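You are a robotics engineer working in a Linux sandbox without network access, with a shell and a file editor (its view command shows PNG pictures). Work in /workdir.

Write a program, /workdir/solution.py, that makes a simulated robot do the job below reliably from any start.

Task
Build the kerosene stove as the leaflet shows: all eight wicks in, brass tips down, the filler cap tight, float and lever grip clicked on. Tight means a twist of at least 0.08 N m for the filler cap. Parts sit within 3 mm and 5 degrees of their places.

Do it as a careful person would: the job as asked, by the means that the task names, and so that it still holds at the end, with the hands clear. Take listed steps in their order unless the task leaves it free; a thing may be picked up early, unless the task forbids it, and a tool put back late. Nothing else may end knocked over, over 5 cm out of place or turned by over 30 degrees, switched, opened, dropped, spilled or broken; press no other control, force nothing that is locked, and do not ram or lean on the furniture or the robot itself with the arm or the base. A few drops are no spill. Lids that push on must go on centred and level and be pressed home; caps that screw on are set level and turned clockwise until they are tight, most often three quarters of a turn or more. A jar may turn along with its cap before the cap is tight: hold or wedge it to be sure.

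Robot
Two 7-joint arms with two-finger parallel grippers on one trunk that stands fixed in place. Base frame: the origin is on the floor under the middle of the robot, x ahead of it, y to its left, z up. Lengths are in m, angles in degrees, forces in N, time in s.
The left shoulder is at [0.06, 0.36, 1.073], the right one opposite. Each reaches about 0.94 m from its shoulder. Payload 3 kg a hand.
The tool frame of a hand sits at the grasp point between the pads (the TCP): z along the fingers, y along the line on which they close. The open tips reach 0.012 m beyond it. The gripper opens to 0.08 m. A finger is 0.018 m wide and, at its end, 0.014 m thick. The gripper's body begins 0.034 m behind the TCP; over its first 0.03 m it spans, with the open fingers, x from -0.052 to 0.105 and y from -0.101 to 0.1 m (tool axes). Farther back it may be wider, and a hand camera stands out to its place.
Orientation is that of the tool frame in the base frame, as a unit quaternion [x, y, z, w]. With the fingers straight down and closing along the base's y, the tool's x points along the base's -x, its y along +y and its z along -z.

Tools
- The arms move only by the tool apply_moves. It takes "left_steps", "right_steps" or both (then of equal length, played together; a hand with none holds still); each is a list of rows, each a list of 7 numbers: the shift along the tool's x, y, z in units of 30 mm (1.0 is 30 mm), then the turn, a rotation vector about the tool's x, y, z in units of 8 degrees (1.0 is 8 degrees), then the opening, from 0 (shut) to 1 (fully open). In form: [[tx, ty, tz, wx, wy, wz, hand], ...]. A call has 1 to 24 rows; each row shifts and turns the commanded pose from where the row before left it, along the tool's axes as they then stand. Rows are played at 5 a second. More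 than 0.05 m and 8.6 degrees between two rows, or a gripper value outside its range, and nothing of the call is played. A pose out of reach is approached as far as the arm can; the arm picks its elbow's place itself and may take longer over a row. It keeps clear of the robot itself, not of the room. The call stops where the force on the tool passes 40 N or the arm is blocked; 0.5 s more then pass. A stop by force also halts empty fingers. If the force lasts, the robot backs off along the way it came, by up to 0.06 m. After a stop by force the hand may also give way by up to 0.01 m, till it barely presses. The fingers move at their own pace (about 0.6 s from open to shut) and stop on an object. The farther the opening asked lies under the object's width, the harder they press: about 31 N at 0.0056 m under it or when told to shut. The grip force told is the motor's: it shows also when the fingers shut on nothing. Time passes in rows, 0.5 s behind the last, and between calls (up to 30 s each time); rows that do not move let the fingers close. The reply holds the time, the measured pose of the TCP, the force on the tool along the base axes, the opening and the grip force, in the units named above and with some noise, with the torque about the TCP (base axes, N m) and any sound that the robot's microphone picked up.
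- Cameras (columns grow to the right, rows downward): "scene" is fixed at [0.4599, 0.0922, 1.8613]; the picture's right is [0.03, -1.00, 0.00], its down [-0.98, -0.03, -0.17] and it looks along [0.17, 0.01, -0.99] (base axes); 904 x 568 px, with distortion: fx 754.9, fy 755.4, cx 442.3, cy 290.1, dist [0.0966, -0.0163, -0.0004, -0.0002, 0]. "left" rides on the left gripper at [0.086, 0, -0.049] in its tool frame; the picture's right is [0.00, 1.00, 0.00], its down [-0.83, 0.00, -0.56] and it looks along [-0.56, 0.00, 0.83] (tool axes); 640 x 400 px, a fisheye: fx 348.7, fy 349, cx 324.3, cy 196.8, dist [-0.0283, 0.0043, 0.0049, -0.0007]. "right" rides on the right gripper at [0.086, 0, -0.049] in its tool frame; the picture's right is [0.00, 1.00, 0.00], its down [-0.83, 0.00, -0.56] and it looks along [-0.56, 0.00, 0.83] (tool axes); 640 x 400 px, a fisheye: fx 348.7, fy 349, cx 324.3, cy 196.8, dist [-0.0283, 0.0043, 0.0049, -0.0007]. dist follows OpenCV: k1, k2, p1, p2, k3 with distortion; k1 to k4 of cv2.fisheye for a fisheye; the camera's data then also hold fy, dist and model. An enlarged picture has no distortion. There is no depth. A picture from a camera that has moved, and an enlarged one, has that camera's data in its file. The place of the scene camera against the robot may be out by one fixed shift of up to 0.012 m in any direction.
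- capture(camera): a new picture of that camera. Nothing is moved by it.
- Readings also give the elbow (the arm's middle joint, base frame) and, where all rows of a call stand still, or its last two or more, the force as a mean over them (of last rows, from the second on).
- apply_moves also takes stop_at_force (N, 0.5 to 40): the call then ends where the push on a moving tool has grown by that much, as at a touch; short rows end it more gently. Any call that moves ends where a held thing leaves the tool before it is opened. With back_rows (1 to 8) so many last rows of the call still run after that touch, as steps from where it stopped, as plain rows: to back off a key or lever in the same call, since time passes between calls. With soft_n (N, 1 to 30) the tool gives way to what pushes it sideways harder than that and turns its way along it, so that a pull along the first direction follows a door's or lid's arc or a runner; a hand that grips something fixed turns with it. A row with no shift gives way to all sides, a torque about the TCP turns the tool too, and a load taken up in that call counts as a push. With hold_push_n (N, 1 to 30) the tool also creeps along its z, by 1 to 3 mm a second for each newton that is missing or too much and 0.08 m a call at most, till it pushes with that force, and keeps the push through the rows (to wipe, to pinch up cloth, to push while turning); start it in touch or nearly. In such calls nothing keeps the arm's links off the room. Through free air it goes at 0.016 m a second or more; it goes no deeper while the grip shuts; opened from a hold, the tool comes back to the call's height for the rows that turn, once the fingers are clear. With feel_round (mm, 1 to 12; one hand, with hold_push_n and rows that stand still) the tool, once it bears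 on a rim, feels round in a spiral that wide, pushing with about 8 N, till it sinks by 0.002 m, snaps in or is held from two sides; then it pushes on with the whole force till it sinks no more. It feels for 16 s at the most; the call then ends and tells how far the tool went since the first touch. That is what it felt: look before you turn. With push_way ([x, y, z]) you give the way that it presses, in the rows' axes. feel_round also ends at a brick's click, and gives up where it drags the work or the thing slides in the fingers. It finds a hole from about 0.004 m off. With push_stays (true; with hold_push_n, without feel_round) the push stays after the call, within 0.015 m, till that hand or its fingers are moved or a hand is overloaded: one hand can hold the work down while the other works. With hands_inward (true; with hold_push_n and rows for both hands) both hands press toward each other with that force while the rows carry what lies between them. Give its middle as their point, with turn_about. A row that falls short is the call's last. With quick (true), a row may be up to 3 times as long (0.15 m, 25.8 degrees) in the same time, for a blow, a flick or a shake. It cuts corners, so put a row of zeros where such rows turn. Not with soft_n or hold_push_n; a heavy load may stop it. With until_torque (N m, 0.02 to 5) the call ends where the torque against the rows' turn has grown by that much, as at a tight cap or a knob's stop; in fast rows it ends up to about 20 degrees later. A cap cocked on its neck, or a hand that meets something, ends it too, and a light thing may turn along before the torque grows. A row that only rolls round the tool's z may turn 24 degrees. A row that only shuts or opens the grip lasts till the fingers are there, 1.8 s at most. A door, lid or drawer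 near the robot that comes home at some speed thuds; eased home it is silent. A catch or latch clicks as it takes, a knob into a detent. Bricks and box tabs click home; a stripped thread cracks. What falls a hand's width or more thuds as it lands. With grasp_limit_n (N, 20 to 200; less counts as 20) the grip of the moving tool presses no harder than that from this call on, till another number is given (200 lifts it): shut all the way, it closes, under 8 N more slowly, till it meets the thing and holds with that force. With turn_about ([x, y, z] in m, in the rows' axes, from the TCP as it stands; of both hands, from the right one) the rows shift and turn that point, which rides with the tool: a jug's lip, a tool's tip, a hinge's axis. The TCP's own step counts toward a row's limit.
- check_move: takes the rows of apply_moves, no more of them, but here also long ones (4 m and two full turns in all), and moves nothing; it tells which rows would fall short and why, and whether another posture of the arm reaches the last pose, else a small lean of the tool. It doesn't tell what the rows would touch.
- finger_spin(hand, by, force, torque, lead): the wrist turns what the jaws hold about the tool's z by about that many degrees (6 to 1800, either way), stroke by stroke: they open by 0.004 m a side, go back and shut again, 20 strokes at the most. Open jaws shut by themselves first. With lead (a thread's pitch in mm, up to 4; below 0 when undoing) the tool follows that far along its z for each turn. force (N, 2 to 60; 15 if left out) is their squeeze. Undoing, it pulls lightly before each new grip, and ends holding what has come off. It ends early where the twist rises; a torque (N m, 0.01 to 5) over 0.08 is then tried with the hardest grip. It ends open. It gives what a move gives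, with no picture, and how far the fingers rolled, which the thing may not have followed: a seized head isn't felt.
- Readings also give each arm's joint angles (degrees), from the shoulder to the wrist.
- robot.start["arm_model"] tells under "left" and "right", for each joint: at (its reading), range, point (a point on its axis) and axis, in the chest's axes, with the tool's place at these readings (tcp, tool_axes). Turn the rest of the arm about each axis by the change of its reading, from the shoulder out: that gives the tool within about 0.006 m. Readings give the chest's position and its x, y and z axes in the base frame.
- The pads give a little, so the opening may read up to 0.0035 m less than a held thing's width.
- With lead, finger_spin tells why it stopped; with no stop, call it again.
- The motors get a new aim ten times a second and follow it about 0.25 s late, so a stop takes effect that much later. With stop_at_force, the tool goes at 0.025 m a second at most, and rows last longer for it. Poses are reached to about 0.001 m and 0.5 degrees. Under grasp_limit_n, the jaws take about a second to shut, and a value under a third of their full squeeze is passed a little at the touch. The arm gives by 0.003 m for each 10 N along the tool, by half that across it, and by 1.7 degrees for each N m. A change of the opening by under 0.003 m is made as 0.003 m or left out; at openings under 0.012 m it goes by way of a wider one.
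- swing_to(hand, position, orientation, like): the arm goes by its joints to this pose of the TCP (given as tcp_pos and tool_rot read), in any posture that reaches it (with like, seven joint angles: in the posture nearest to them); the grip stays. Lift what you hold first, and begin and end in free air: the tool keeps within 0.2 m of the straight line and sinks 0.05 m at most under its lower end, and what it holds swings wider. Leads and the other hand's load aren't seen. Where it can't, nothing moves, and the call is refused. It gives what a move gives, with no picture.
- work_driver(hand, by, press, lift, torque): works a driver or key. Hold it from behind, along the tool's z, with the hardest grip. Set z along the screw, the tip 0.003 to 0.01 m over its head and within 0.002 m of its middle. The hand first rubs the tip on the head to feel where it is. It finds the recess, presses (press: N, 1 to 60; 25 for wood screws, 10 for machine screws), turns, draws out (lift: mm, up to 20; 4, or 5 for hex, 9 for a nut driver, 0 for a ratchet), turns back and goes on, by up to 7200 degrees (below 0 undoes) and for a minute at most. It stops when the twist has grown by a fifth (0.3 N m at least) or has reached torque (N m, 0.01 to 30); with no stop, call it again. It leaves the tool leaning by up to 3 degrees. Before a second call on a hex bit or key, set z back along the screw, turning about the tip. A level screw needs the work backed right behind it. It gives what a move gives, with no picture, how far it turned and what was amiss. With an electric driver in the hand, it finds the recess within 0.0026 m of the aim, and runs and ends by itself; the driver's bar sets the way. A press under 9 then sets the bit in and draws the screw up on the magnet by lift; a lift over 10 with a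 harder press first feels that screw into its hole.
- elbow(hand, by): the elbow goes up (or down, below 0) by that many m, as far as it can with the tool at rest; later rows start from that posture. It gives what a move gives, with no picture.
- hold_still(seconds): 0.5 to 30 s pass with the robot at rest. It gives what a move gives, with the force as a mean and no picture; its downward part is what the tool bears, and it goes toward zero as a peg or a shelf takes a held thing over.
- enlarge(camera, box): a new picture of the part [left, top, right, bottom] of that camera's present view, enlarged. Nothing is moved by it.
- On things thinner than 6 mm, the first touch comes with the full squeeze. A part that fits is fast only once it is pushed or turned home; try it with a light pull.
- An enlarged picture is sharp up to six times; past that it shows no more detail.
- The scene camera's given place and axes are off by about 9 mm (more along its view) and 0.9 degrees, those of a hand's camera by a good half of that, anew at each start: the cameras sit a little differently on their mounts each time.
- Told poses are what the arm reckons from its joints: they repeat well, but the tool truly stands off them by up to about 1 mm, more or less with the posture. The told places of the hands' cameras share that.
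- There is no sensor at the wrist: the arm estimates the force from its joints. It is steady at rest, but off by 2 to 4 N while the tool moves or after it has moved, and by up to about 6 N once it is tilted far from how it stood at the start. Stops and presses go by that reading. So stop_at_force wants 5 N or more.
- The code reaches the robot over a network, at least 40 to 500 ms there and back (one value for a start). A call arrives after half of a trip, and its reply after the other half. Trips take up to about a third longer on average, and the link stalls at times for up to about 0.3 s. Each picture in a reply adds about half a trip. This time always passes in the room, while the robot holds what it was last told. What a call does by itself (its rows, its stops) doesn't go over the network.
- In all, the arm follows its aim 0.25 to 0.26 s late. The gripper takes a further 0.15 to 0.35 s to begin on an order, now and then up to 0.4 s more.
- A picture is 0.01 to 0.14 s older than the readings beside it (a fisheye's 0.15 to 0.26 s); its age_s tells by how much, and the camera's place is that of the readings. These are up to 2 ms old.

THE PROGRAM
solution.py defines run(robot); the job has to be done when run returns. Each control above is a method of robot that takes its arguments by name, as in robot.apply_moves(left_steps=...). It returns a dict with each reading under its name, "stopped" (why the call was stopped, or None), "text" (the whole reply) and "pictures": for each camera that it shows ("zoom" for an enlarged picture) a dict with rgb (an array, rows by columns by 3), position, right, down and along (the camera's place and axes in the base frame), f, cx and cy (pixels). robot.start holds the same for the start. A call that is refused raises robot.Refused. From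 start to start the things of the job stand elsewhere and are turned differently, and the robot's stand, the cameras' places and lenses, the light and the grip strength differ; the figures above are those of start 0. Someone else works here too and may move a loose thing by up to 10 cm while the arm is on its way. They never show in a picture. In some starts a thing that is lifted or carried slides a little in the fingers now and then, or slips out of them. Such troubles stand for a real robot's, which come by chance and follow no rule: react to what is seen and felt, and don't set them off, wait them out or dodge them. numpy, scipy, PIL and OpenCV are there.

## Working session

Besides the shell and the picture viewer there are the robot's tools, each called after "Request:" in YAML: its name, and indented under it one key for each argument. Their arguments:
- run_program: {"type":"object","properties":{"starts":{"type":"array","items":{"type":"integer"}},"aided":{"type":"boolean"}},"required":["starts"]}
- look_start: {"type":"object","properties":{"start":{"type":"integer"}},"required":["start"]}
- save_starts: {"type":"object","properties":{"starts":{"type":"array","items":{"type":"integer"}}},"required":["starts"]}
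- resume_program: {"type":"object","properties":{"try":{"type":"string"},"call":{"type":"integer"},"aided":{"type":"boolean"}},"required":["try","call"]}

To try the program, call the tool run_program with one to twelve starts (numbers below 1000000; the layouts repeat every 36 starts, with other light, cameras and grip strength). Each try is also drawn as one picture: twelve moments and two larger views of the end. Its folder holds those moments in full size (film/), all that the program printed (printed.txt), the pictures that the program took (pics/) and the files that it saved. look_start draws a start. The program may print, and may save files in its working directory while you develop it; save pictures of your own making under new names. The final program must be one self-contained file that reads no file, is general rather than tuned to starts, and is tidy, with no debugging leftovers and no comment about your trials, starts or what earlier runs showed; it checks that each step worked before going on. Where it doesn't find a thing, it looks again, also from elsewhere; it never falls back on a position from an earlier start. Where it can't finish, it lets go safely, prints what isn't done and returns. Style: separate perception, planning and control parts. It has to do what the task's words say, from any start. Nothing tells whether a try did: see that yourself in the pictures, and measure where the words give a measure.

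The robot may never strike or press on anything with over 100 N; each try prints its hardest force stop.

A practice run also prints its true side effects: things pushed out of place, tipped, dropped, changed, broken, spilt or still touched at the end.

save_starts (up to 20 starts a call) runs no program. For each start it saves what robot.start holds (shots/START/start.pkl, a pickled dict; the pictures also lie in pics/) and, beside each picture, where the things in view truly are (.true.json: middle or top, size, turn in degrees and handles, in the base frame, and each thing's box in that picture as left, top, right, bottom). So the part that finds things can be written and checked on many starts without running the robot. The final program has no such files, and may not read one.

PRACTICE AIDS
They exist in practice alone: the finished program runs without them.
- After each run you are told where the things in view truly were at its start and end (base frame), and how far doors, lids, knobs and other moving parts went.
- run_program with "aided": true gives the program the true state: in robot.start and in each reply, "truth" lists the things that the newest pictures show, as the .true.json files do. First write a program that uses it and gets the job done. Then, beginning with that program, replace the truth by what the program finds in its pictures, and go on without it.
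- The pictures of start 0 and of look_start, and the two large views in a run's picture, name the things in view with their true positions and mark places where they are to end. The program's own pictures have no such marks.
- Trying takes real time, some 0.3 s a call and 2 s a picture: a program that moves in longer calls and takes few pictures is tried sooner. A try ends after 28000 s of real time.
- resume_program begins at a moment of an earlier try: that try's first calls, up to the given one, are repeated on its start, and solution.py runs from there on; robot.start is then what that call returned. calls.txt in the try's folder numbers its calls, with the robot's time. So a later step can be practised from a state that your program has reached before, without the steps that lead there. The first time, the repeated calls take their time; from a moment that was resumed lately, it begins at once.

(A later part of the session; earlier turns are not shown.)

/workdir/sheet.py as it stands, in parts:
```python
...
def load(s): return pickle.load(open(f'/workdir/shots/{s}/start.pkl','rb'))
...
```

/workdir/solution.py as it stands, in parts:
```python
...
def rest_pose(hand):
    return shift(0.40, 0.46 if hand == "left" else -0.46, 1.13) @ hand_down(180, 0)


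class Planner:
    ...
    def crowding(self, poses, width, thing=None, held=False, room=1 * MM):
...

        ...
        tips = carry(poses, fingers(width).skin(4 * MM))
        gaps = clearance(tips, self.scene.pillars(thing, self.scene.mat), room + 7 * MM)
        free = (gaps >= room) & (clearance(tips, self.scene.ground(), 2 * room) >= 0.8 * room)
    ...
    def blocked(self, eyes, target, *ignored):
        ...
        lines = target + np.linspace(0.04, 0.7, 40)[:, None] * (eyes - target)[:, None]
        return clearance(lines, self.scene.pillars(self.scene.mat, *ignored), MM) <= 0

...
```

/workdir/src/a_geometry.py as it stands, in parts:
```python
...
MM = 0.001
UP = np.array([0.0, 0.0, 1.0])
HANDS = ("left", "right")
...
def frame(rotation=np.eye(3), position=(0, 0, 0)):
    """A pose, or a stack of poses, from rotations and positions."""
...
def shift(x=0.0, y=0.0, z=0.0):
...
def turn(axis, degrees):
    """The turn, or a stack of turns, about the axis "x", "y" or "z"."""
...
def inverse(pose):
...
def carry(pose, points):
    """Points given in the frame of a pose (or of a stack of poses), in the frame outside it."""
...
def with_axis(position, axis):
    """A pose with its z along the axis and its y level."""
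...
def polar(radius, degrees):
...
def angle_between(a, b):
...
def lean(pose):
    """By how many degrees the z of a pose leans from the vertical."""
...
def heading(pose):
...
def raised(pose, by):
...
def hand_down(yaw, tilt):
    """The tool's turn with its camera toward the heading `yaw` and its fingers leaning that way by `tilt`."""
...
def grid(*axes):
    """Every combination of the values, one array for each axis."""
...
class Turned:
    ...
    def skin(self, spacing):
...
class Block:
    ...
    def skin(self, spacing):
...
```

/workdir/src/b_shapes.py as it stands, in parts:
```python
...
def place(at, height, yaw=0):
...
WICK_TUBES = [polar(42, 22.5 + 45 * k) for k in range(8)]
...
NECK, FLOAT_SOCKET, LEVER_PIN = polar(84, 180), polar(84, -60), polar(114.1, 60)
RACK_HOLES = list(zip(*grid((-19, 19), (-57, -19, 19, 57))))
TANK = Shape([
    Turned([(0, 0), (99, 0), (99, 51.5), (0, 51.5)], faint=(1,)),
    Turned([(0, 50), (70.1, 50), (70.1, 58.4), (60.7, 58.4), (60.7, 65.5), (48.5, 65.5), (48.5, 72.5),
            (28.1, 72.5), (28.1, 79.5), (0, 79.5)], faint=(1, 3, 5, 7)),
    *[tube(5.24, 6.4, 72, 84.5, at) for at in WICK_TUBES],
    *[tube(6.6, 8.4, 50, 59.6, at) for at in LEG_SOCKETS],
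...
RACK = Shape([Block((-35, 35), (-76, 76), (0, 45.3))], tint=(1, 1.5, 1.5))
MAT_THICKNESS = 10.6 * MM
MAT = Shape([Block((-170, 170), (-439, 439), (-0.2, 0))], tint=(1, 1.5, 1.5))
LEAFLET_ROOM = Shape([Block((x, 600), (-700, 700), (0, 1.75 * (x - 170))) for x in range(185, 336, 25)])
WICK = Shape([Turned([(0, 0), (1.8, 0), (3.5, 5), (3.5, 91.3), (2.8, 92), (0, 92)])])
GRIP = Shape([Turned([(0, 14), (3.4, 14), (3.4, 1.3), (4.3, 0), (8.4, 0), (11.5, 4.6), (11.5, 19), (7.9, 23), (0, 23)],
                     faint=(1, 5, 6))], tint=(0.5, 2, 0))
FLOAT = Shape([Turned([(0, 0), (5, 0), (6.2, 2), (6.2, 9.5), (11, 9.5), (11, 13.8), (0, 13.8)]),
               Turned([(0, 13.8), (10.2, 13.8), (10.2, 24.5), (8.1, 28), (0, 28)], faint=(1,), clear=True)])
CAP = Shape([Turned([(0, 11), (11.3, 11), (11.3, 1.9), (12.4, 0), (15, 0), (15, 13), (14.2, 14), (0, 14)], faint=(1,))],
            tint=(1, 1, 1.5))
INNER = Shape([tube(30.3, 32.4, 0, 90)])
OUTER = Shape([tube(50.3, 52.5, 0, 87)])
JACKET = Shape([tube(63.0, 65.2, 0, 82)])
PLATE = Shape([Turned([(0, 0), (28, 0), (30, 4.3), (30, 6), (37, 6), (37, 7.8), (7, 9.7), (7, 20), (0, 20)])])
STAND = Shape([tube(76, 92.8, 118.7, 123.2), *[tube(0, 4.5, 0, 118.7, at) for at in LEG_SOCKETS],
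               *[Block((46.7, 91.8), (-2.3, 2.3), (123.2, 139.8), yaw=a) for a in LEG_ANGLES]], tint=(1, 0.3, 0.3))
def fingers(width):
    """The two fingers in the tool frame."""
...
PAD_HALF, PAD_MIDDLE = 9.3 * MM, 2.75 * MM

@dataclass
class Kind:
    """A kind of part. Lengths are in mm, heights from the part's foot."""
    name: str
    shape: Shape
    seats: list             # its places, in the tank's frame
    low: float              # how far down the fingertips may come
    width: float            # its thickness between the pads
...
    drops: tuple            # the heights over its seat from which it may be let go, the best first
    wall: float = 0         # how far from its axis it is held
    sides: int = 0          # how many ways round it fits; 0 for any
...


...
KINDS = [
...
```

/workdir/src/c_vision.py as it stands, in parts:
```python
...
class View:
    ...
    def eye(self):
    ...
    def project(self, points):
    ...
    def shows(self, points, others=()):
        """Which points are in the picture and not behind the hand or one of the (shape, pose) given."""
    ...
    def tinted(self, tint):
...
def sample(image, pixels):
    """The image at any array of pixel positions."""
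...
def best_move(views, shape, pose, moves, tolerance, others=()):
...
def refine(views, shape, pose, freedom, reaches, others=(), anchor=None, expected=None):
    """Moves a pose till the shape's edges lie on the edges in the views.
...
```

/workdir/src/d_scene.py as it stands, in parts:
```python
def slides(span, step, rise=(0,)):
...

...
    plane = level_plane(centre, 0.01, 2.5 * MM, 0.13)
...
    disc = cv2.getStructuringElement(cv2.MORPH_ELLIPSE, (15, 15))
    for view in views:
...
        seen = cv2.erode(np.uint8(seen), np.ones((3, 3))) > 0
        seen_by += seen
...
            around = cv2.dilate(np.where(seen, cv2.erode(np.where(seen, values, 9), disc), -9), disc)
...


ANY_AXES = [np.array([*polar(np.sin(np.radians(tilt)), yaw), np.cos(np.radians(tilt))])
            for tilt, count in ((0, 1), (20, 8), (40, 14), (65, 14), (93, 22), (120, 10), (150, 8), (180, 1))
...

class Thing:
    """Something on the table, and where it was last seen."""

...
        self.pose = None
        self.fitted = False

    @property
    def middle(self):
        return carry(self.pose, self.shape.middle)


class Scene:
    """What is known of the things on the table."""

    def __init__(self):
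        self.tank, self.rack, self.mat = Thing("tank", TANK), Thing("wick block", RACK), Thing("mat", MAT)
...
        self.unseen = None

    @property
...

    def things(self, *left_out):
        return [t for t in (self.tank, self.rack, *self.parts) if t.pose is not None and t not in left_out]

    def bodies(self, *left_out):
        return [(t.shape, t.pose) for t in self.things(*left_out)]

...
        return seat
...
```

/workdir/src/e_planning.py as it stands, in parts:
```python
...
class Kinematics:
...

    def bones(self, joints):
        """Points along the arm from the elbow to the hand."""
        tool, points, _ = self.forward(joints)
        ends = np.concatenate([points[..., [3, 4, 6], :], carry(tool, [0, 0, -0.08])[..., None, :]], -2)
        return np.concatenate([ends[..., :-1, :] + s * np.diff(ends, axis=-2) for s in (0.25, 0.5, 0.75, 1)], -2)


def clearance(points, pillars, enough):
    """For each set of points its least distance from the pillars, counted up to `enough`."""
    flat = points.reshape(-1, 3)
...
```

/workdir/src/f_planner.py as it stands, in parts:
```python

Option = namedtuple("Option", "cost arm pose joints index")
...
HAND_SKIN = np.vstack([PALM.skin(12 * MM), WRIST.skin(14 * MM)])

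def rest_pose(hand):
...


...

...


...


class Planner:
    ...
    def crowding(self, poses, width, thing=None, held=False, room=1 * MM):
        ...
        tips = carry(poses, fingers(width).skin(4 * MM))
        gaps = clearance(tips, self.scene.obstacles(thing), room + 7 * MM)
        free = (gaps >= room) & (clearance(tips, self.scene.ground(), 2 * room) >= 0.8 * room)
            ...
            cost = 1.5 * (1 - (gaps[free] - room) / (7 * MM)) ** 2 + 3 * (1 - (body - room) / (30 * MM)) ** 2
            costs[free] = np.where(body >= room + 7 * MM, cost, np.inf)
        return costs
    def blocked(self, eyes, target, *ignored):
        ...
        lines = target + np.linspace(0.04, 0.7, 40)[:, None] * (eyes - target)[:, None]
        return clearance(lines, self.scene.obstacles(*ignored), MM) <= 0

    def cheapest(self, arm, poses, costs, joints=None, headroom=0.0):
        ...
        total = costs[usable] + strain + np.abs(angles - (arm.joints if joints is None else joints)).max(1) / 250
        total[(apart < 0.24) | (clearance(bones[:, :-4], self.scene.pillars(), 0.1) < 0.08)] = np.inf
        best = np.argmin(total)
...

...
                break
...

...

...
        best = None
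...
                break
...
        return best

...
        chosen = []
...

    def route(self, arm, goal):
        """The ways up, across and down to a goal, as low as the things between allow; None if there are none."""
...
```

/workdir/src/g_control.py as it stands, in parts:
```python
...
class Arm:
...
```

View /workdir/tmp/m.png

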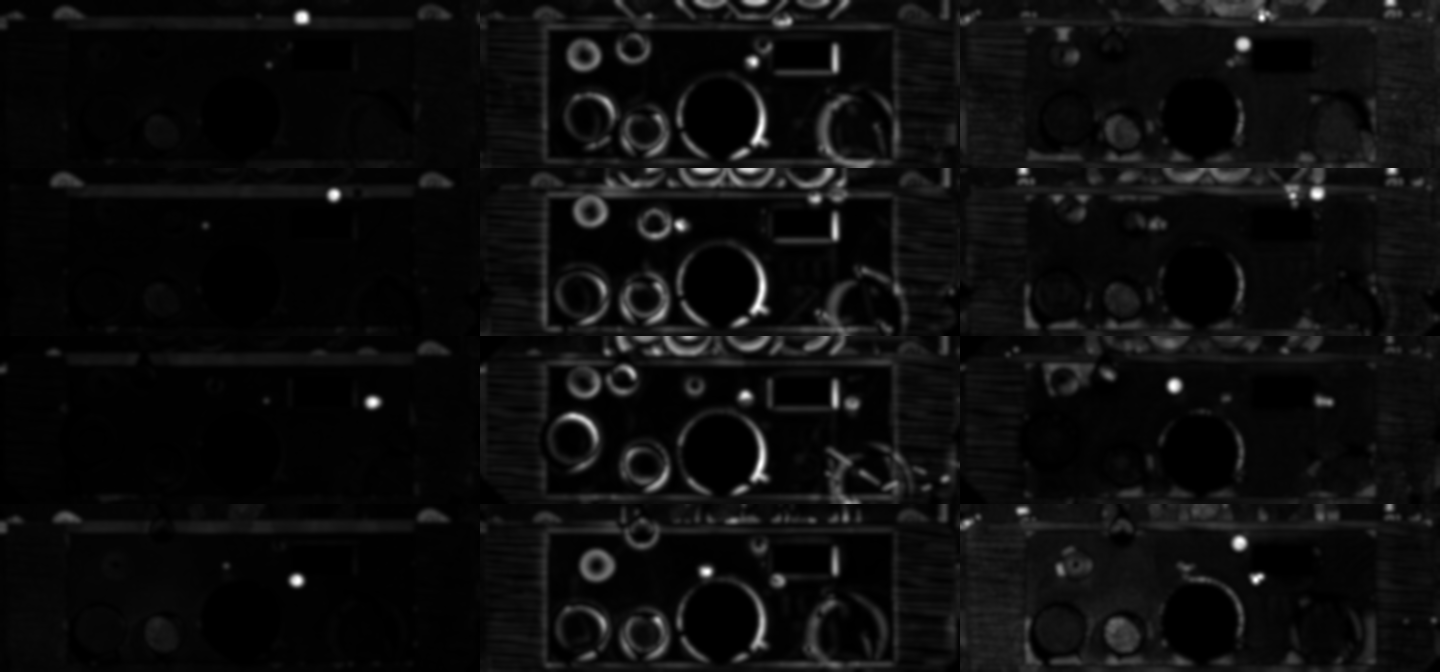

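```bash
cd /workdir && python3 - <<'E'
p='src/b_shapes.py'; s=open(p).read()
a=s.index('@dataclass')
s=s[:a]+'''@dataclass
class Kind:
    """A kind of part. Lengths are in mm, heights from the part's foot."""
    name: str
    shape: Shape
    seats: list             # its places, in the tank's frame
    low: float              # how far down the fingertips may come
    width: float            # its thickness between the pads
    play: tuple             # how much wider the jaws open to come round it, and to let it go
    drops: tuple            # the heights over its seat from which it may be let go, the best first
    wall: float = 0         # how far from its axis it is held
    sides: int = 0          # how many ways round it fits; 0 for any
    cues: tuple = ()        # for a small part, the mixes of brightness, redness and yellowness in which it stands out
    fixing: str = ""        # what is done to it on its seat
    carrier: str = ""       # the part that it sits on, if not the tank


RED, DARK, YELLOW, BRASS = (0, 1, -0.3), (-1, 0, 0), (0, 0, 1), (0.2, -1.8, 1)
KINDS = [
    Kind("lever grip", GRIP, [place(LEVER_PIN, 58.4)], 5, 23, (14, 10), (1.5,), cues=(RED,), fixing="click"),
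    Kind("float", FLOAT, [place(FLOAT_SOCKET, 54.4)], 14.5, 20.4, (14, 10), (3,), cues=(RED, DARK), fixing="click"),
    Kind("filler cap", CAP, [place(NECK, 57.4)], 2.5, 30, (12, 6), (0.5,), cues=(BRASS, YELLOW), fixing="screw"),
    Kind("wick", WICK, [place(at, 8.4) for at in WICK_TUBES], 76, 7, (13, 10), (30, 40, 50)),
    Kind("inner sleeve", INNER, [place((0, 0), 72.4)], 71, 65, (15, 10), (1.5,)),
    Kind("outer sleeve", OUTER, [place((0, 0), 65.4)], 78, 2.2, (12, 4), (2, 4, 6, 9, 13), wall=51.4),
    Kind("heat jacket", JACKET, [place((0, 0), 58.4)], 72, 2.2, (12, 5), (20, 23, 26), wall=64.1),
    Kind("flame plate", PLATE, [place((0, 0), 156.4)], 10.5, 14, (14, 10), (1.5,), carrier="inner sleeve"),
    Kind("pot stand", STAND, [place((0, 0), 52.4)], 112, 16.8, (14, 10), (2,), wall=84.4, sides=3)]
'''
open(p,'w').write(s)

p='src/d_scene.py'; s=open(p).read()
a=s.index('def spot_places'); b=s.index('ANY_AXES')
s=s[:a]+'''def spot_places(views, cues, centre, others, count):
    """The points at which a small spot stands out best in all the cues, where the views see past the other things."""
    plane = level_plane(centre, 0.01, 2.5 * MM, 0.13)
    total, seen_by = np.zeros(plane.shape[:2] + (len(cues),), np.float32), np.zeros(plane.shape[:2], np.float32)
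    disc = cv2.getStructuringElement(cv2.MORPH_ELLIPSE, (15, 15))
    for view in views:
        seen = view.shows(plane.reshape(-1, 3), others).reshape(seen_by.shape)
        seen = cv2.erode(np.uint8(seen), np.ones((3, 3))) > 0
        seen_by += seen
        colours = sample(view.tinted((1, 1, 1)), view.project(plane))
        for k, cue in enumerate(cues):
            values = colours @ np.float32(cue)
            around = cv2.dilate(np.where(seen, cv2.erode(np.where(seen, values, 9), disc), -9), disc)
            total[..., k] += cv2.GaussianBlur(np.where(seen, values - around, 0) ** 2, (0, 0), 2)
    spots = np.prod(total / (cv2.GaussianBlur(seen_by, (0, 0), 2)[..., None] + 0.5), 2)
    return [plane[top] for top in peaks(spots, count, 6)]


'''+s[b:]
a=s.index('class Thing')
s=s[:a]+'''class Thing:
    """Something on the table, and where it was last seen."""

    def __init__(self, name, shape, kind=None, seat=None):
        self.name, self.shape, self.kind, self.seat = name, shape, kind, seat
        self.small = bool(kind and kind.cues)
        self.round = bool(kind and not kind.sides)
        self.pose = None
        self.fitted = False

    @property
    def middle(self):
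        return carry(self.pose, self.shape.middle)


class Scene:
    """What is known of the things on the table."""

    def __init__(self):
        self.tank, self.rack, self.mat = Thing("tank", TANK), Thing("wick block", RACK), Thing("mat", MAT)
        self.parts = [Thing(kind.name, kind.shape, kind, seat) for kind in KINDS for seat in kind.seats]
        self.unseen = None

    @property
    def floor(self):
        """The height of the mat's top."""
        return self.tank.pose[2, 3]

    def things(self, *left_out):
        return [t for t in (self.tank, self.rack, *self.parts) if t.pose is not None and t not in left_out]

    def bodies(self, *left_out):
        return [(t.shape, t.pose) for t in self.things(*left_out)]

    def seat(self, part):
        """The pose in which a part belongs."""
        seat = self.tank.pose @ part.seat
        for carrier in self.parts:
            if carrier.name == part.kind.carrier and carrier.fitted:
                seat[:2, 3] = carry(carrier.pose, carrier.shape.height * UP)[:2]
        return seat

    def move_tank(self, pose):
        """Notes a new pose of the tank, which takes the fitted parts along."""
        for part in self.parts:
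            if part.fitted:
                part.pose = pose @ inverse(self.tank.pose) @ part.pose
        self.tank.pose = pose

    def ground(self):
        """The mat and the table as pillars, or the height up to which things may stand that are not yet seen."""
        if self.unseen is not None:
            return np.array([[0, 0, 0, 2, 2, 0, 0, self.unseen]])
        return np.vstack([MAT.pillars(self.mat.pose), [0, 0, 0, 2, 2, 0, 0, self.floor - MAT_THICKNESS]])

    def obstacles(self, *left_out):
        """All that stands on the ground as pillars, with the room behind the mat in which the leaflet leans."""
        pillars = [shape.pillars(pose) for shape, pose in self.bodies(*left_out)]
        if self.tank.pose is not None:
            mat = shift(-0.055) @ frame(position=self.tank.pose[:3, 3]) if self.mat.pose is None else self.mat.pose
            pillars.append(LEAFLET_ROOM.pillars(mat))
        return np.vstack([np.zeros((1, 8)), *pillars])

    def pillars(self, *left_out):
        return np.vstack([self.ground(), self.obstacles(*left_out)])

    def score(self, views, thing, pose):
        return score(views, thing.shape, pose, self.bodies(thing))

    def fit(self, views, thing, pose):
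        """The pose of a thing near a rough one; upright and on the mat where the views come close to that."""
        shape, others, spin = thing.shape, self.bodies(thing), 0 if thing.round else 5
        if thing.kind is None:
            return refine(views, shape, pose, (5, 5, 0, 0, 0, spin), (4, 3, 2, 1, 1), others)
        if not thing.round:
            turns = about(pose[:3, 3], turn("z", np.arange(0, 360 / thing.kind.sides, 2)))
            pose = best_move(views, shape, pose, turns, 2 * MM, others)
        tilt, reaches = (15, (2, 1.5, 1.5, 1, 1, 0.7, 0.5)) if thing.small else (5, (5, 4, 3, 2, 2, 1.5, 1, 1))
        pose = refine(views, shape, pose, (5, 5, 5, tilt, tilt, spin), reaches, others, pose @ shift(z=0.7 * shape.height))
        if np.radians(lean(pose)) * shape.size < 3 * MM and abs(pose[2, 3] - self.floor) < 3 * MM:
            upright = shift(*carry(pose, shape.middle)[:2], self.floor) @ turn("z", heading(pose))
            pose = refine(views, shape, upright, (3, 3, 0, 0, 0, spin), (1.5, 1, 0.7), others)
        return pose

    def choose(self, views, thing, poses, least):
        """Gives a thing the fitted pose that the views bear out best, or None if no score reaches `least`."""
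        poses = [self.fit(views, thing, pose) for pose in poses]
        scores = [self.score(views, thing, pose) for pose in poses]
        thing.pose = poses[np.argmax(scores)] if max(scores, default=0) >= least else None
        DBG(thing, scores, poses)
        return thing.pose is not None

    def find(self, views, thing):
        """Looks for one of the larger things all over the table."""
        centre, shape = self.tank.pose[:3, 3], thing.shape
        if thing is self.mat:
            return self.choose(views, thing, outline_places(views, shape, np.eye(4), np.arange(-12, 12.1, 0.5), centre, 1), 0.4)
        if shape is WICK:
            poses = [self.rack.pose @ place(at, 0) for at in RACK_HOLES]
        else:
            poses = outline_places(views, shape, np.eye(4), np.arange(0, 180, 4) if thing is self.rack else [0], centre, 6)
        poses = [pose for pose in poses if all(np.linalg.norm((pose - t.pose)[:2, 3]) > t.shape.radius
                                               for t in self.things(thing, self.rack))]
        if shape is WICK:
            return any(self.choose(views, thing, [pose], 0.45) for pose in poses)
        return self.choose(views, thing, poses, 0.45)

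    def follow(self, views, thing, span):
        """The pose of a thing that has at most slid `span` mm since it was last seen, and its score."""
        shape, others = thing.shape, self.bodies(thing)
        spin = 0 if thing.round and lean(thing.pose) < 10 else 2
        pose = best_move(views, shape, thing.pose, slides(span, 1), 0.8 * MM, others)
        pose = refine(views, shape, pose, (2, 2, 0, 0, 0, spin), (1.5, 1, 0.7, 0.5), others, frame(position=thing.middle))
        return pose, self.score(views, thing, pose)

    def register(self, view):
        """Shifts a view from afar so that it has the tank where the tank is; False if it doesn't show the tank."""
        others = self.bodies(self.tank)
        pose = best_move([view], TANK, self.tank.pose, slides(6, 1), 1 * MM, others)
        pose = refine([view], TANK, pose, (2, 2, 2, 0, 0, 0), (2, 1.5, 1, 0.7), others)
        shown = self.score([view], self.tank, pose) > 0.35
        view.pose = frame(position=(self.tank.pose - pose)[:3, 3]) @ view.pose
        return shown

    def in_hand(self, views, part, tool):
        """The pose of a part that may have slid or swung between the pads, and its score."""
        shape, others, pads = part.shape, self.bodies(part), tool @ shift(z=PAD_MIDDLE)
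        droop = 5 if part.kind.wall else 1
        freedom, reaches = (2, 0.3, 2, droop, 4, droop / 2), (3, 2, 1.5, 1, 1, 0.7) if part.kind.wall else (1.5, 1, 1, 0.7, 0.5)
        along, out, swing, sag = grid(np.arange(-8, 8.1, 2), np.arange(-4, 12.1, 2), np.arange(-24, 24.1, 2),
                                      np.arange(-8, 8.1, 2) if part.kind.wall else [0])
        slips = pads @ shift(along * MM, 0, out * MM) @ turn("y", swing) @ turn("x", sag) @ inverse(pads)
        poses = [refine(views, shape, pose, freedom, reaches, others, pads)
                 for pose in (part.pose, best_move(views, shape, part.pose, slips, 1.2 * MM, others))]
        scores = [self.score(views, part, pose) for pose in poses]
        best = int(scores[1] > scores[0] + 0.04)
        return poses[best], scores[best]


def DBG(*a):
    pass
'''
open(p,'w').write(s)

p='src/f_planner.py'; s=open(p).read()
s=s.replace('''    return shift(0.40, 0.46 if hand == "left" else -0.46, 1.13) @ hand_down(180, 0)
''','''    """Out of the other arm's way, with the camera turned toward the middle of the table."""
    side = 1 if hand == "left" else -1
    return shift(0.44, 0.46 * side, 1.10) @ hand_down(180 - 45 * side, -12)


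def grasps(part, tilt, upright):
    """Poses of the tool in a part's frame, with the fingers `tilt` degrees off its axis.

    Unless the part is upright they close along its y."""
    kind = part.kind
    spin, side = grid(np.arange(0, 360, 15) if upright else (0, 180), (1, -1) if kind.wall else (1,))
    if kind.sides:
        between = np.abs((spin + 90 * side) % 120 - 60) <= 30
        spin, side = spin[between], side[between]
    height = kind.low * MM + PAD_HALF * np.abs(polar(1, tilt)).sum()
    return turn("z", spin) @ shift(0, side * kind.wall * MM, height) @ hand_down(0, tilt) @ shift(z=-PAD_MIDDLE)


def seatings(part, seat):
    """The poses over its seat in which a part may be let go, and their costs."""
    drop, spin = grid(range(len(part.kind.drops)), np.arange(0, 360, 15 if part.round else 360 / part.kind.sides))
    return seat @ shift(z=np.array(part.kind.drops)[drop] * MM) @ turn("z", spin), 0.5 * drop
''')
s=s.replace('''Option = namedtuple("Option", "cost arm pose joints index")
''','''Option = namedtuple("Option", "cost arm pose joints index")
Transfer = namedtuple("Transfer", "cost arm source pick grasp target")
TILTS = (0, 12, -12, 24, -24, 36, -36, 44, -44, 50, -50, 56, -56, 64, -64, 72, -72, 80, -80, 90, -90)
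''')
s=s.replace("clearance(tips, self.scene.pillars(thing, self.scene.mat), room + 7 * MM)","clearance(tips, self.scene.obstacles(thing), room + 7 * MM)")
s=s.replace("self.scene.pillars(self.scene.mat, *ignored), MM)","self.scene.obstacles(*ignored), MM)")
s=s.replace('''    def route(self, arm, goal):''','''    def picks(self, part, sources, tilt):
        """Poses of the tool for taking a part at each of the sources, with their costs and the source of each."""
        held = grasps(part, tilt, lean(sources[0]) < 10)
        poses = (sources[:, None] @ held).reshape(-1, 4, 4)
        width = (part.kind.width + part.kind.play[0]) * MM
        costs, tips, lifted = np.abs(tilt) / 25 + 0 * lean(poses), fingers(width).skin(4 * MM), np.zeros(len(poses))
        for _ in range(16):
            low = clearance(carry(poses, tips), self.scene.ground(), 2 * MM) < 1.2 * MM
            if not low.any():
                break
            poses[low], lifted[low] = raised(poses[low], 0.5 * MM), lifted[low] + 0.5
        costs += lifted / 4 + self.crowding(poses, width, part)
        return poses, np.where(angle_between(poses[:, :3, 2], -UP) < 65, costs, np.inf), np.arange(len(poses)) // len(held)

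    def placing(self, arm, part, grasp, targets, costs, joints=None):
        """The best pose of the tool for setting down a part that it holds so, at one of the targets; or None."""
        poses, width = targets @ grasp, (part.kind.width + part.kind.play[1]) * MM
        return self.cheapest(arm, poses, costs + self.crowding(poses, width, part, held=True), joints, HEADROOM)

    def transfer(self, part, sources, targets, costs):
        """The best way of taking a part from one of the sources to one of the targets, or None."""
        best = None
        for tilt in TILTS:
            if best and best.cost < abs(tilt) / 25 + 1.5:
                break
            poses, pick_costs, source = self.picks(part, sources, tilt)
            for arm in self.arms:
                pick = self.cheapest(arm, poses, pick_costs, headroom=HEADROOM)
                if pick and not (best and best.cost < pick.cost):
                    grasp = inverse(sources[source[pick.index]]) @ pick.pose
                    put = self.placing(arm, part, grasp, targets, costs, pick.joints)
                    best = best_of([best, put and Transfer(pick.cost + put.cost, arm, sources[source[pick.index]],
                                                           pick.pose, grasp, targets[put.index])])
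        return best

    def resting_places(self, part):
        """Poses in which a part can be laid down in the open, on its side if it lies so now."""
        spots = carry(self.scene.mat.pose, np.stack(grid(np.arange(-0.14, 0.15, 0.035), np.arange(-0.4, 0.41, 0.04), [0]), 1))
        room = clearance(spots[:, None], self.scene.obstacles(part), 0.12)
        chosen = []
        for k in np.argsort(-room + 0.05 * np.linalg.norm(spots - self.scene.tank.pose[:3, 3], axis=1)):
            if room[k] > part.shape.size + 0.015 and all(np.linalg.norm(spots[k] - spot) > 0.05 for spot in chosen):
                chosen.append(spots[k])
        lying = turn("y", lean(part.pose)) if lean(part.pose) > 60 else np.eye(4)
        lying = shift(*-carry(lying, part.shape.middle)[:2], -carry(lying, part.shape.skin())[:, 2].min()) @ lying
        yaws = turn("z", np.arange(0, 360, 20) if lean(lying) > 10 else [0])
        return (frame(position=np.reshape(chosen[:14], (-1, 1, 3))) @ yaws @ lying).reshape(-1, 4, 4)

    def next_move(self, part):
        """How a part gets to its seat, or else to a place from which it can; and whether it is the former."""
        source = (with_axis(part.pose[:3, 3], part.pose[:3, 2]) if lean(part.pose) >= 10 else part.pose)[None]
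        seats = seatings(part, self.scene.seat(part))
        direct = self.transfer(part, source, *seats)
        if direct and direct.cost < 9:
            return direct, True
        places = self.resting_places(part)
        for _ in range(4):
            onward = self.transfer(part, places, *seats) if len(places) else None
            if onward is None or direct and direct.cost < onward.cost + 2:
                break
            spins = turn("z", np.arange(0, 360, 15) if lean(onward.source) < 10 else [0])
            first = self.transfer(part, source, raised(onward.source, 1 * MM) @ spins, 0)
            if first:
                return first, False
            places = places[np.abs(places - onward.source).max((1, 2)) > 0.06]
        return direct, True

    def route(self, arm, goal):''')
s=s.replace('HAND_SKIN = np','HEADROOM = 0.06\nHAND_SKIN = np')
open(p,'w').write(s)
E
cat > t4.py <<'E'
from tools import *
import json,time
g=load_src('a','b','c','d','e','f','g'); globals().update(g)
class R: pass
def setup(s):
    r=R(); r.start=pickle.load(open(f'shots/{s}/start.pkl','rb'))
    arms=[Arm(r,h) for h in HANDS]; sc=Scene()
    T=json.load(open(f'shots/{s}/pics/000_scene.true.json'))['things']; T+= [t for h in HANDS for t in json.load(open(f'shots/{s}/pics/000_{h}.true.json'))['things']]
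    w=np.unique([t['centre'] for t in T if t['name']=='stove wick'],axis=0); c=(w.min(0)+w.max(0))/2
    tank=shift(round((c[0]+.15-.04)/.05)*.05+.04,round((c[1]-.205-.02)/.05)*.05+.02,.7505); sc.tank.pose=tank; sc.rack.pose=tank@shift(-.15,.205); sc.mat.pose=tank@shift(-.055)
    k=0
    for p in sc.parts:
        if p.name=='wick': p.pose=sc.rack.pose@place(RACK_HOLES[k],0); k+=1; continue
        t=[t for t in T if t['name']=={'float':'oil float'}.get(p.name,p.name)]
        if not t: print('missing',p.name); continue
        t=t[0]; yaw=t['yaw']+90 if p.name=='pot stand' else (180 if p.name=='filler cap' else 0 if p.name=='lever grip' else t['yaw'])
        p.pose=shift(*t['centre'])@turn('z',yaw)@turn('y',t['tilt'] if p.name!='pot stand' else 0)@shift(z=-p.shape.height/2)
        if t['tilt']==0: p.pose[2,3]=.7505
    for a in arms: a.pose=rest_pose(a.hand); a.joints=a.kinematics.solve(a.pose[None])[0][0]
    return sc,Planner(sc,arms),arms
def tl(p): return f"{heading(p):.0f}/{np.degrees(np.arcsin(p[2,0])):.0f}"
if __name__=='__main__':
  for s in map(int,sys.argv[1:]):
    sc,pl,arms=setup(s); line=[]
    for p in sc.parts:
        if p.pose is None: continue
        for _ in range(2):
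            t0=time.time(); m,direct=pl.next_move(p)
            if not m: line.append(f'{p.name[:5]} NONE {time.time()-t0:.0f}s'); break
            line.append(f"{p.name[:5]}{'' if direct else '*'} {m.arm.hand[0]}{m.cost:.1f} {tl(m.pick)}>{tl(m.target@m.grasp)}"+(f" {time.time()-t0:.0f}s" if time.time()-t0>4 else ''))
            if direct: break
            p.pose=raised(m.target,-MM)
        p.pose=sc.seat(p); p.fitted=True
    print(s,sc.tank.pose[:2,3].round(2),' | '.join(line),flush=True)
E
(python3 t4.py 13 1 > tmp/o1.txt 2>&1 & python3 t4.py 2 33 > tmp/o2.txt 2>&1; wait); cat tmp/o1.txt tmp/o2.txt
```

```text
13 [ 0.64 -0.03] lever r3.0 180/-24>135/-24 | float NONE 14s | fille r2.6 180/-16>-15/24 | wick r0.4 -45/0>-45/0 | wick r0.4 -45/0>-45/0 | wick l0.4 45/0>-0/0 | wick l0.4 135/0>75/0 | wick r0.3 -120/0>-120/0 | wick r0.4 -120/0>-120/0 | wick r0.4 -120/0>-120/0 | wick r0.4 -135/0>-150/0 | inner r0.4 -55/0>-0/0 | outer r1.6 -75/0>-45/0 | heat  r1.8 -90/0>-45/0 | flame r0.7 -103/0>-30/0 | pot s l0.5 139/0>90/0
1 [0.84 0.02] lever NONE 9s | float NONE 13s | fille r2.2 180/-18>0/12 | wick l2.6 90/36>-15/36 | wick l1.7 0/24>-15/24 | wick l1.8 165/12>-15/12 | wick l1.1 45/12>-15/12 | wick l1.7 75/12>-15/12 | wick l1.7 0/24>-30/24 | wick r2.7 45/36>15/36 | wick l3.1 -15/36>-15/36 | inner* l0.6 146/0>150/0 | inner* l0.3 165/0>165/0 5s | outer r3.7 180/-24>180/-24 | heat  r3.1 -15/24>-15/24 | flame r2.7 178/-24>-150/-24 | pot s l1.0 90/0>90/0
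2 [ 0.74 -0.08] lever* l5.1 180/-5>-120/-5 13s | lever l4.8 -120/49>135/-36 | float NONE 15s | fille l4.4 60/44>15/44 | wick r0.7 -135/0>180/0 | wick r0.5 -135/0>-165/0 | wick r0.4 -135/0>-165/0 | wick r0.4 -135/0>-165/0 | wick r0.4 -120/0>-135/0 | wick r0.4 -120/0>-135/0 | wick r0.5 -150/0>165/0 | wick r1.4 -165/-12>-180/-12 | inner r0.5 -141/0>180/0 | outer r1.7 -90/0>-75/0 | heat  r1.8 -90/0>-45/0 | flame r0.5 -178/0>165/0 | pot s l0.6 53/0>90/0
33 [ 0.54 -0.13] lever NONE 3s | float NONE 14s | fille l3.3 105/24>15/24 | wick r0.4 -45/0>-90/0 | wick r0.4 -120/0>-165/0 | wick r0.4 -120/0>-165/0 | wick r0.4 -135/0>180/0 | wick r0.4 -105/0>-135/0 | wick r0.4 -120/0>-165/0 | wick r1.9 0/12>-60/12 | wick r2.0 180/-12>165/-12 | inner l0.5 120/0>120/0 | outer r1.6 -90/0>-60/0 | heat  r1.8 -105/0>-45/0 | flame r1.2 -174/0>-165/0 | pot s l0.5 42/0>-30/0
```

```bash
cd /workdir && cat > t5.py <<'E'
from t4 import *
def table(s,name,relay=False):
    sc,pl,arms=setup(s)
    for p in sc.parts:
        if p.name==name: break
        p.pose=sc.seat(p); p.fitted=True
    print(s,name,((p.middle-sc.tank.pose[:3,3])*1e3).round())
    src=pl.resting_places(p) if relay else (with_axis(p.pose[:3,3],p.pose[:3,2]) if lean(p.pose)>=10 else p.pose)[None]
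    seats=seatings(p,sc.seat(p))
    for tilt in sorted(TILTS):
        poses,c,so=pl.picks(p,src,tilt); row=f'{tilt:4d} pickcrowd {c.min():.1f}'
        G=grasps(p,tilt,False)[0]
        row+=f" putcrowd {pl.crowding(seats[0]@G,(p.kind.width+p.kind.play[1])*MM,p,True).min():.1f}"
        for a in arms:
            k=pl.cheapest(a,poses,c,headroom=HEADROOM); u=pl.placing(a,p,G,*seats)
            row+=f" | {a.hand[0]} pick {f'{k.cost:.1f} '+tl(k.pose) if k else None} put {f'{u.cost:.1f} '+tl(u.pose) if u else None}"
        if row.count('None')<4 or row.count('inf')<2: print(row)
table(13,'float',True); table(1,'inner sleeve'); table(1,'lever grip'); table(33,'lever grip')
E
python3 t5.py
```

```text
13 float [-149.  -96.   12.]
 -90 pickcrowd 4.0 putcrowd inf | l pick 4.4 140/6 put None | r pick 4.5 -40/6 put None
 -80 pickcrowd 4.0 putcrowd inf | l pick 4.4 -40/16 put None | r pick 4.4 -40/16 put None
 -72 pickcrowd 3.8 putcrowd inf | l pick 4.3 -40/24 put None | r pick 4.3 -40/24 put None
 -64 pickcrowd 3.7 putcrowd inf | l pick 4.3 -100/32 put None | r pick 4.4 -40/32 put None
 -56 pickcrowd 3.4 putcrowd inf | l pick 4.0 -100/40 put None | r pick 4.1 80/40 put None
 -50 pickcrowd 3.6 putcrowd inf | l pick 4.2 -100/46 put None | r pick 4.3 80/46 put None
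 -44 pickcrowd 4.1 putcrowd 1.7 | l pick 4.6 -100/52 put None | r pick 4.8 80/52 put None
 -36 pickcrowd inf putcrowd 1.0 | l pick None put 2.2 -150/-36 | r pick None put 1.4 -45/-36
 -24 pickcrowd inf putcrowd 0.4 | l pick None put 1.1 -150/-24 | r pick None put 0.7 -150/-24
 -12 pickcrowd inf putcrowd 0.0 | l pick None put 0.7 180/-12 | r pick None put 0.3 -30/-12
   0 pickcrowd inf putcrowd 0.0 | l pick None put 0.5 105/0 | r pick None put 0.3 -45/0
  12 pickcrowd inf putcrowd 0.0 | l pick None put 0.4 -30/12 | r pick None put 0.3 -30/12
  24 pickcrowd inf putcrowd 0.3 | l pick None put 0.7 0/24 | r pick None put 0.7 -60/24
  36 pickcrowd inf putcrowd 0.8 | l pick None put 1.6 30/36 | r pick None put 1.4 150/36
  44 pickcrowd inf putcrowd 1.3 | l pick None put None | r pick None put 2.5 150/44
  72 pickcrowd 4.6 putcrowd inf | l pick 5.0 140/-24 put None | r pick 5.1 -100/-24 put None
  80 pickcrowd 4.0 putcrowd inf | l pick 4.3 140/-16 put None | r pick 4.3 -140/-16 put None
  90 pickcrowd 4.0 putcrowd inf | l pick 4.3 100/-6 put None | r pick 4.2 180/-6 put None
1 inner sleeve [-220. -154.   45.]
 -64 pickcrowd inf putcrowd 0.2 | l pick None put 1.5 105/-64 | r pick None put 1.6 -120/-64
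 -56 pickcrowd inf putcrowd 0.0 | l pick None put 0.8 150/-56 | r pick None put 0.6 -150/-56
 -50 pickcrowd 3.5 putcrowd 0.0 | l pick None put 0.5 150/-50 | r pick None put 0.4 -150/-50
 -44 pickcrowd 3.1 putcrowd 0.0 | l pick None put 0.4 150/-44 | r pick None put 0.4 -150/-44
 -36 pickcrowd 2.5 putcrowd 0.0 | l pick None put 0.4 150/-36 | r pick None put 0.4 -150/-36
 -24 pickcrowd 1.5 putcrowd 0.0 | l pick None put 0.5 150/-24 | r pick None put 1.1 -150/-24
 -12 pickcrowd 0.7 putcrowd 0.0 | l pick 1.0 131/-12 put None | r pick 0.9 -139/-12 put None
   0 pickcrowd 0.1 putcrowd 0.0 | l pick 0.4 146/0 put None | r pick 0.3 -64/0 put None
  12 pickcrowd 0.7 putcrowd 0.0 | l pick 1.0 -4/12 put None | r pick 0.9 -139/12 put None
  24 pickcrowd 1.5 putcrowd 0.0 | l pick None put 0.6 -15/24 | r pick None put 1.2 15/24
  36 pickcrowd 2.5 putcrowd 0.0 | l pick None put 0.4 -15/36 | r pick None put 0.4 15/36
  44 pickcrowd 3.1 putcrowd 0.0 | l pick None put 0.4 -15/44 | r pick None put 0.5 15/44
  50 pickcrowd 3.5 putcrowd 0.0 | l pick None put 0.6 -15/50 | r pick None put 0.6 15/50
  56 pickcrowd inf putcrowd 0.0 | l pick None put 0.6 -30/56 | r pick None put 0.5 30/56
  64 pickcrowd inf putcrowd 0.0 | l pick None put 1.1 30/64 | r pick None put 1.0 30/64
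  72 pickcrowd inf putcrowd 0.0 | l pick None put 1.3 30/72 | r pick None put 1.4 -15/72
  80 pickcrowd inf putcrowd 0.6 | l pick None put 2.2 30/80 | r pick None put 2.3 -15/80
1 lever grip [-180.   97.   11.]
 -24 pickcrowd 2.1 putcrowd 1.6 | l pick 3.7 -135/-24 put None | r pick 2.4 -135/-24 put None
 -12 pickcrowd 3.3 putcrowd 0.4 | l pick None put None | r pick None put None
   0 pickcrowd inf putcrowd 0.2 | l pick None put None | r pick None put None
  12 pickcrowd inf putcrowd 0.7 | l pick None put None | r pick None put None
  24 pickcrowd 2.6 putcrowd 0.6 | l pick 3.0 120/24 put None | r pick 3.4 120/24 put None
  36 pickcrowd 3.4 putcrowd 1.5 | l pick None put None | r pick None put None
33 lever grip [-98. 140.  11.]
 -24 pickcrowd inf putcrowd 1.6 | l pick None put 2.8 -60/-24 | r pick None put 2.0 -60/-24
 -12 pickcrowd inf putcrowd 0.4 | l pick None put 0.9 -45/-12 | r pick None put 0.7 -45/-12
   0 pickcrowd inf putcrowd 0.1 | l pick None put 0.7 60/0 | r pick None put 0.4 -45/0
  12 pickcrowd inf putcrowd 0.0 | l pick None put 0.4 60/12 | r pick None put 0.3 -60/12
  24 pickcrowd inf putcrowd 0.6 | l pick None put 1.0 150/24 | r pick None put 1.1 150/24
  36 pickcrowd inf putcrowd 0.4 | l pick None put 2.0 165/36 | r pick None put 0.9 165/36
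```

```bash
cd /workdir && cat > t6.py <<'E'
from t4 import *
sc,pl,arms=setup(1); print(arms[0].kinematics.low,arms[0].kinematics.high)
def why(pl,a,poses,c):
    u=np.isfinite(c); 
    if not u.any(): return 'crowd'
    P=poses[u]; q,st=a.kinematics.solve(P); st2=a.kinematics.solve(raised(P,HEADROOM))[1]; b=a.kinematics.bones(q)
    return ' '.join(f"{tl(p)}:{s:.1f},{s2:.1f},q4={qq[3]:.0f},b{cl*100:.0f}" for p,s,s2,qq,cl in list(zip(P,st,st2,q,clearance(b[:,:-4],pl.scene.pillars(),.1)))[:8])
p=sc.parts[11]; poses,c,_=pl.picks(p,p.pose[None],24); print(p.name,c.round(1)); print(why(pl,arms[1],poses,c))
p=sc.parts[0]; seats=seatings(p,sc.seat(p))
for t in (-56,-44,-36,-24,24,36,44,56):
    P=seats[0]@grasps(p,t,False)[0]; print(t,'free',[tl(x) for x in P[np.isfinite(pl.crowding(P,.033,p,True))]],'reach',[tl(x) for x in P[np.isfinite(arms[0].kinematics.solve(P)[1])]])
sc,pl,arms=setup(13); p=sc.parts[1]; seats=seatings(p,sc.seat(p))
for t in (-44,44):
    P=seats[0]@grasps(p,t,False)[0]
    for a in arms: print(t,a.hand,why(pl,a,P,pl.crowding(P,.03,p,True)))
E
python3 t6.py
```

```text
[-164.  -99. -164.    6. -164.  -33. -209.] [164.  99. 164. 174. 164. 179. 119.]
inner sleeve [1.5 1.5 1.5 1.5 1.5 1.5 1.5 1.5 1.5 1.5 1.5 1.5 1.5 1.5 1.5 1.5 1.5 1.5
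 1.5 1.5 1.5 1.5 1.5 1.5]
71/24:0.2,0.2,q4=122,b8 86/24:0.2,0.1,q4=119,b8 101/24:0.1,0.1,q4=115,b8 116/24:0.1,0.1,q4=111,b8 131/24:0.1,0.1,q4=106,b8 146/24:0.0,0.0,q4=101,b8 161/24:0.0,0.0,q4=97,b8 176/24:0.0,0.0,q4=94,b8
-56 free [] reach ['120/-56', '135/-56', '150/-56', '165/-56', '180/-56', '-165/-56', '-150/-56']
-44 free [] reach ['120/-44', '135/-44', '150/-44', '165/-44', '180/-44', '-165/-44', '-150/-44']
-36 free [] reach ['135/-36', '150/-36', '165/-36', '180/-36', '-165/-36']
-24 free ['-60/-24'] reach ['150/-24', '165/-24', '180/-24']
24 free ['60/24', '75/24', '90/24', '105/24', '120/24', '135/24', '150/24'] reach ['0/24', '-30/24', '-15/24']
36 free ['105/36', '150/36', '165/36'] reach ['0/36', '15/36', '-60/36', '-15/36']
44 free [] reach ['0/44', '15/44', '30/44', '-60/44', '-15/44']
56 free [] reach ['0/56', '15/56', '30/56', '-60/56', '-30/56', '-15/56']
-44 left -45/-44:inf,inf,q4=10,b8
-44 right -45/-44:0.1,0.1,q4=71,b8
44 left 0/44:0.5,0.4,q4=87,b7 30/44:0.3,0.2,q4=74,b8 135/44:inf,inf,q4=10,b8 150/44:inf,inf,q4=10,b8 -150/44:inf,inf,q4=12,b7 -135/44:inf,inf,q4=26,b8
44 right 0/44:1.0,0.8,q4=108,b7 30/44:1.0,0.5,q4=121,b8 135/44:0.1,0.1,q4=71,b8 150/44:0.5,0.5,q4=55,b9 -150/44:inf,inf,q4=16,b8 -135/44:inf,inf,q4=27,b8
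```

```bash
cd /workdir && python3 - <<'E'
p='src/b_shapes.py'; s=open(p).read()
s=s.replace("    low: float              # how far down the fingertips may come","    lows: tuple             # how far down the fingertips come, the best first")
s=s.replace("58.4)], 5, 23, (14, 10), (1.5,)","58.4)], (5, 11), 23, (14, 10), (1.5, 5)").replace("54.4)], 14.5,","54.4)], (14.5,),").replace("57.4)], 2.5,","57.4)], (2.5, 6),")
s=s.replace("], 76, 7,","], (76,), 7,").replace(")], 71, 65",")], (71,), 65").replace(")], 78, 2.2",")], (78,), 2.2").replace(")], 72, 2.2",")], (72,), 2.2").replace(")], 10.5, 14",")], (10.5,), 14").replace(")], 112, 16.8",")], (112,), 16.8")
open(p,'w').write(s)
p='src/f_planner.py'; s=open(p).read()
s=s.replace("def grasps(part, tilt, upright):","def grasps(part, tilt, low, upright):").replace("kind.low * MM","low * MM").replace("np.arange(0, 360, 15) if upright","np.arange(0, 360, 10) if upright").replace("np.arange(0, 360, 15 if part.round","np.arange(0, 360, 10 if part.round")
s=s.replace("def picks(self, part, sources, tilt):","def picks(self, part, sources, tilt, low):").replace("grasps(part, tilt, lean","grasps(part, tilt, low, lean")
s=s.replace('''        costs, tips, lifted = np.abs(tilt) / 25 + 0 * lean(poses), fingers(width).skin(4 * MM), np.zeros(len(poses))
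        for _ in range(16):
            low = clearance(carry(poses, tips), self.scene.ground(), 2 * MM) < 1.2 * MM
            if not low.any():
                break
            poses[low], lifted[low] = raised(poses[low], 0.5 * MM), lifted[low] + 0.5
        costs += lifted / 4 + self.crowding(poses, width, part)
''','''        tips, lifted, sunk = fingers(width).skin(6 * MM), np.zeros(len(poses)), np.ones(len(poses), bool)
        for _ in range(16):
            sunk[sunk] = clearance(carry(poses[sunk], tips), self.scene.ground(), 2 * MM) < 1.2 * MM
            if not sunk.any():
                break
            poses[sunk], lifted[sunk] = raised(poses[sunk], 0.5 * MM), lifted[sunk] + 0.5
        costs = lifted / 4 + self.crowding(poses, width, part)
''')
s=s.replace('''        for tilt in TILTS:
            if best and best.cost < abs(tilt) / 25 + 1.5:
                break
            poses, pick_costs, source = self.picks(part, sources, tilt)
            for arm in self.arms:
                pick = self.cheapest(arm, poses, pick_costs, headroom=HEADROOM)''','''        for base, tilt, low in sorted((abs(t) / 25 + k, t, low) for t in TILTS for k, low in enumerate(part.kind.lows)):
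            if best and best.cost < base + 1.5:
                break
            poses, pick_costs, source = self.picks(part, sources, tilt, low)
            for arm in self.arms:
                pick = self.cheapest(arm, poses, base + pick_costs, headroom=HEADROOM)''')
s=s.replace("TILTS = (0, 12, -12, 24, -24, 36, -36, 44, -44, 50, -50, 56, -56, 64, -64, 72, -72, 80, -80, 90, -90)","TILTS = {side * tilt for side in (1, -1) for tilt in (0, 10, 20, 27, 34, 40, 44, 48, 54, 62, 70, 80, 90)}")
s=s.replace("body >= room + 7 * MM","body >= room + 4 * MM").replace("clearance(bones[:, :-4], self.scene.pillars(), 0.1) < 0.08","clearance(bones[:, :8], self.scene.pillars(), 0.1) < 0.08")
open(p,'w').write(s)
p='src/e_planning.py'; s=open(p).read()
a=s.index('    def bones'); b=s.index('def clearance')
s=s[:a]+'''    def bones(self, joints):
        """Eight points along the forearm, and two along the hand."""
        tool, points, _ = self.forward(joints)
        elbow, wrist = points[..., 3:4, :], points[..., 5:6, :]
        hand = carry(tool, [[0, 0, -0.2], [0, 0, -0.08]])
        return np.concatenate([elbow + np.linspace(0, 1, 8)[:, None] * (wrist - elbow), hand], -2)


'''+s[b:]
open(p,'w').write(s)
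E
python3 -c "
from t4 import *
sc,pl,arms=setup(1); a=arms[0]; t,p,_=a.kinematics.forward(a.joints); print((carry(inverse(t),p)*1e3).round()); print(sc.parts[-1].pose[:3,3]-sc.tank.pose[:3,3])"
(python3 t4.py 13 1 > tmp/o1.txt 2>&1 & python3 t4.py 2 33 > tmp/o2.txt 2>&1; wait); cat tmp/o1.txt tmp/o2.txt | sed 's/| wick[^|]*//g'
```

```text
[[ 199. -339.  -15.]
 [ 199. -339.  -15.]
 [ 215. -489. -292.]
 [ 176. -426. -329.]
 [  30.  -82. -207.]
 [  30.  -82. -207.]
 [   0.    0. -100.]]
[0.013 0.265 0.   ]
13 [ 0.64 -0.03] lever r2.7 180/-20>130/-20 | float r8.8 -39/48>-50/-48 | fille r1.9 -0/40>180/0 | inner r0.4 -50/0>-0/0 | outer r1.6 -80/0>-50/0 | heat  r1.8 -90/0>-40/0 | flame r0.7 -108/0>-130/0 | pot s l0.5 139/0>90/0
1 [0.84 0.02] lever NONE 38s | float* r5.8 14/26>-20/26 15s | float r7.6 -20/52>-150/-44 | fille l2.3 180/-20>0/10 | inner l2.2 141/-20>160/-20 | outer r3.7 -10/20>-10/20 5s | heat  r3.0 -20/20>-20/20 | flame r2.6 -177/27>20/27 | pot s l1.0 90/0>90/0
2 [ 0.74 -0.08] lever* l5.1 180/-5>-120/-5 30s | lever l5.3 -120/45>130/-40 | float NONE 57s | fille r4.0 -90/-20>-160/-20 | inner r0.5 -151/0>170/0 | outer r1.7 -80/0>-60/0 | heat  r1.8 -90/0>-50/0 | flame r0.5 -173/0>170/0 | pot s l0.6 53/0>90/0
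33 [ 0.54 -0.13] lever NONE 8s | float* r6.2 -8/34>120/34 14s | float r6.7 120/52>-50/-44 | fille l2.8 100/10>-0/10 | inner l1.0 110/-10>140/-10 | outer r1.6 -90/0>-60/0 | heat  r1.8 -100/0>-30/0 | flame r1.2 -174/0>-170/0 | pot s l0.5 42/0>-30/0
```

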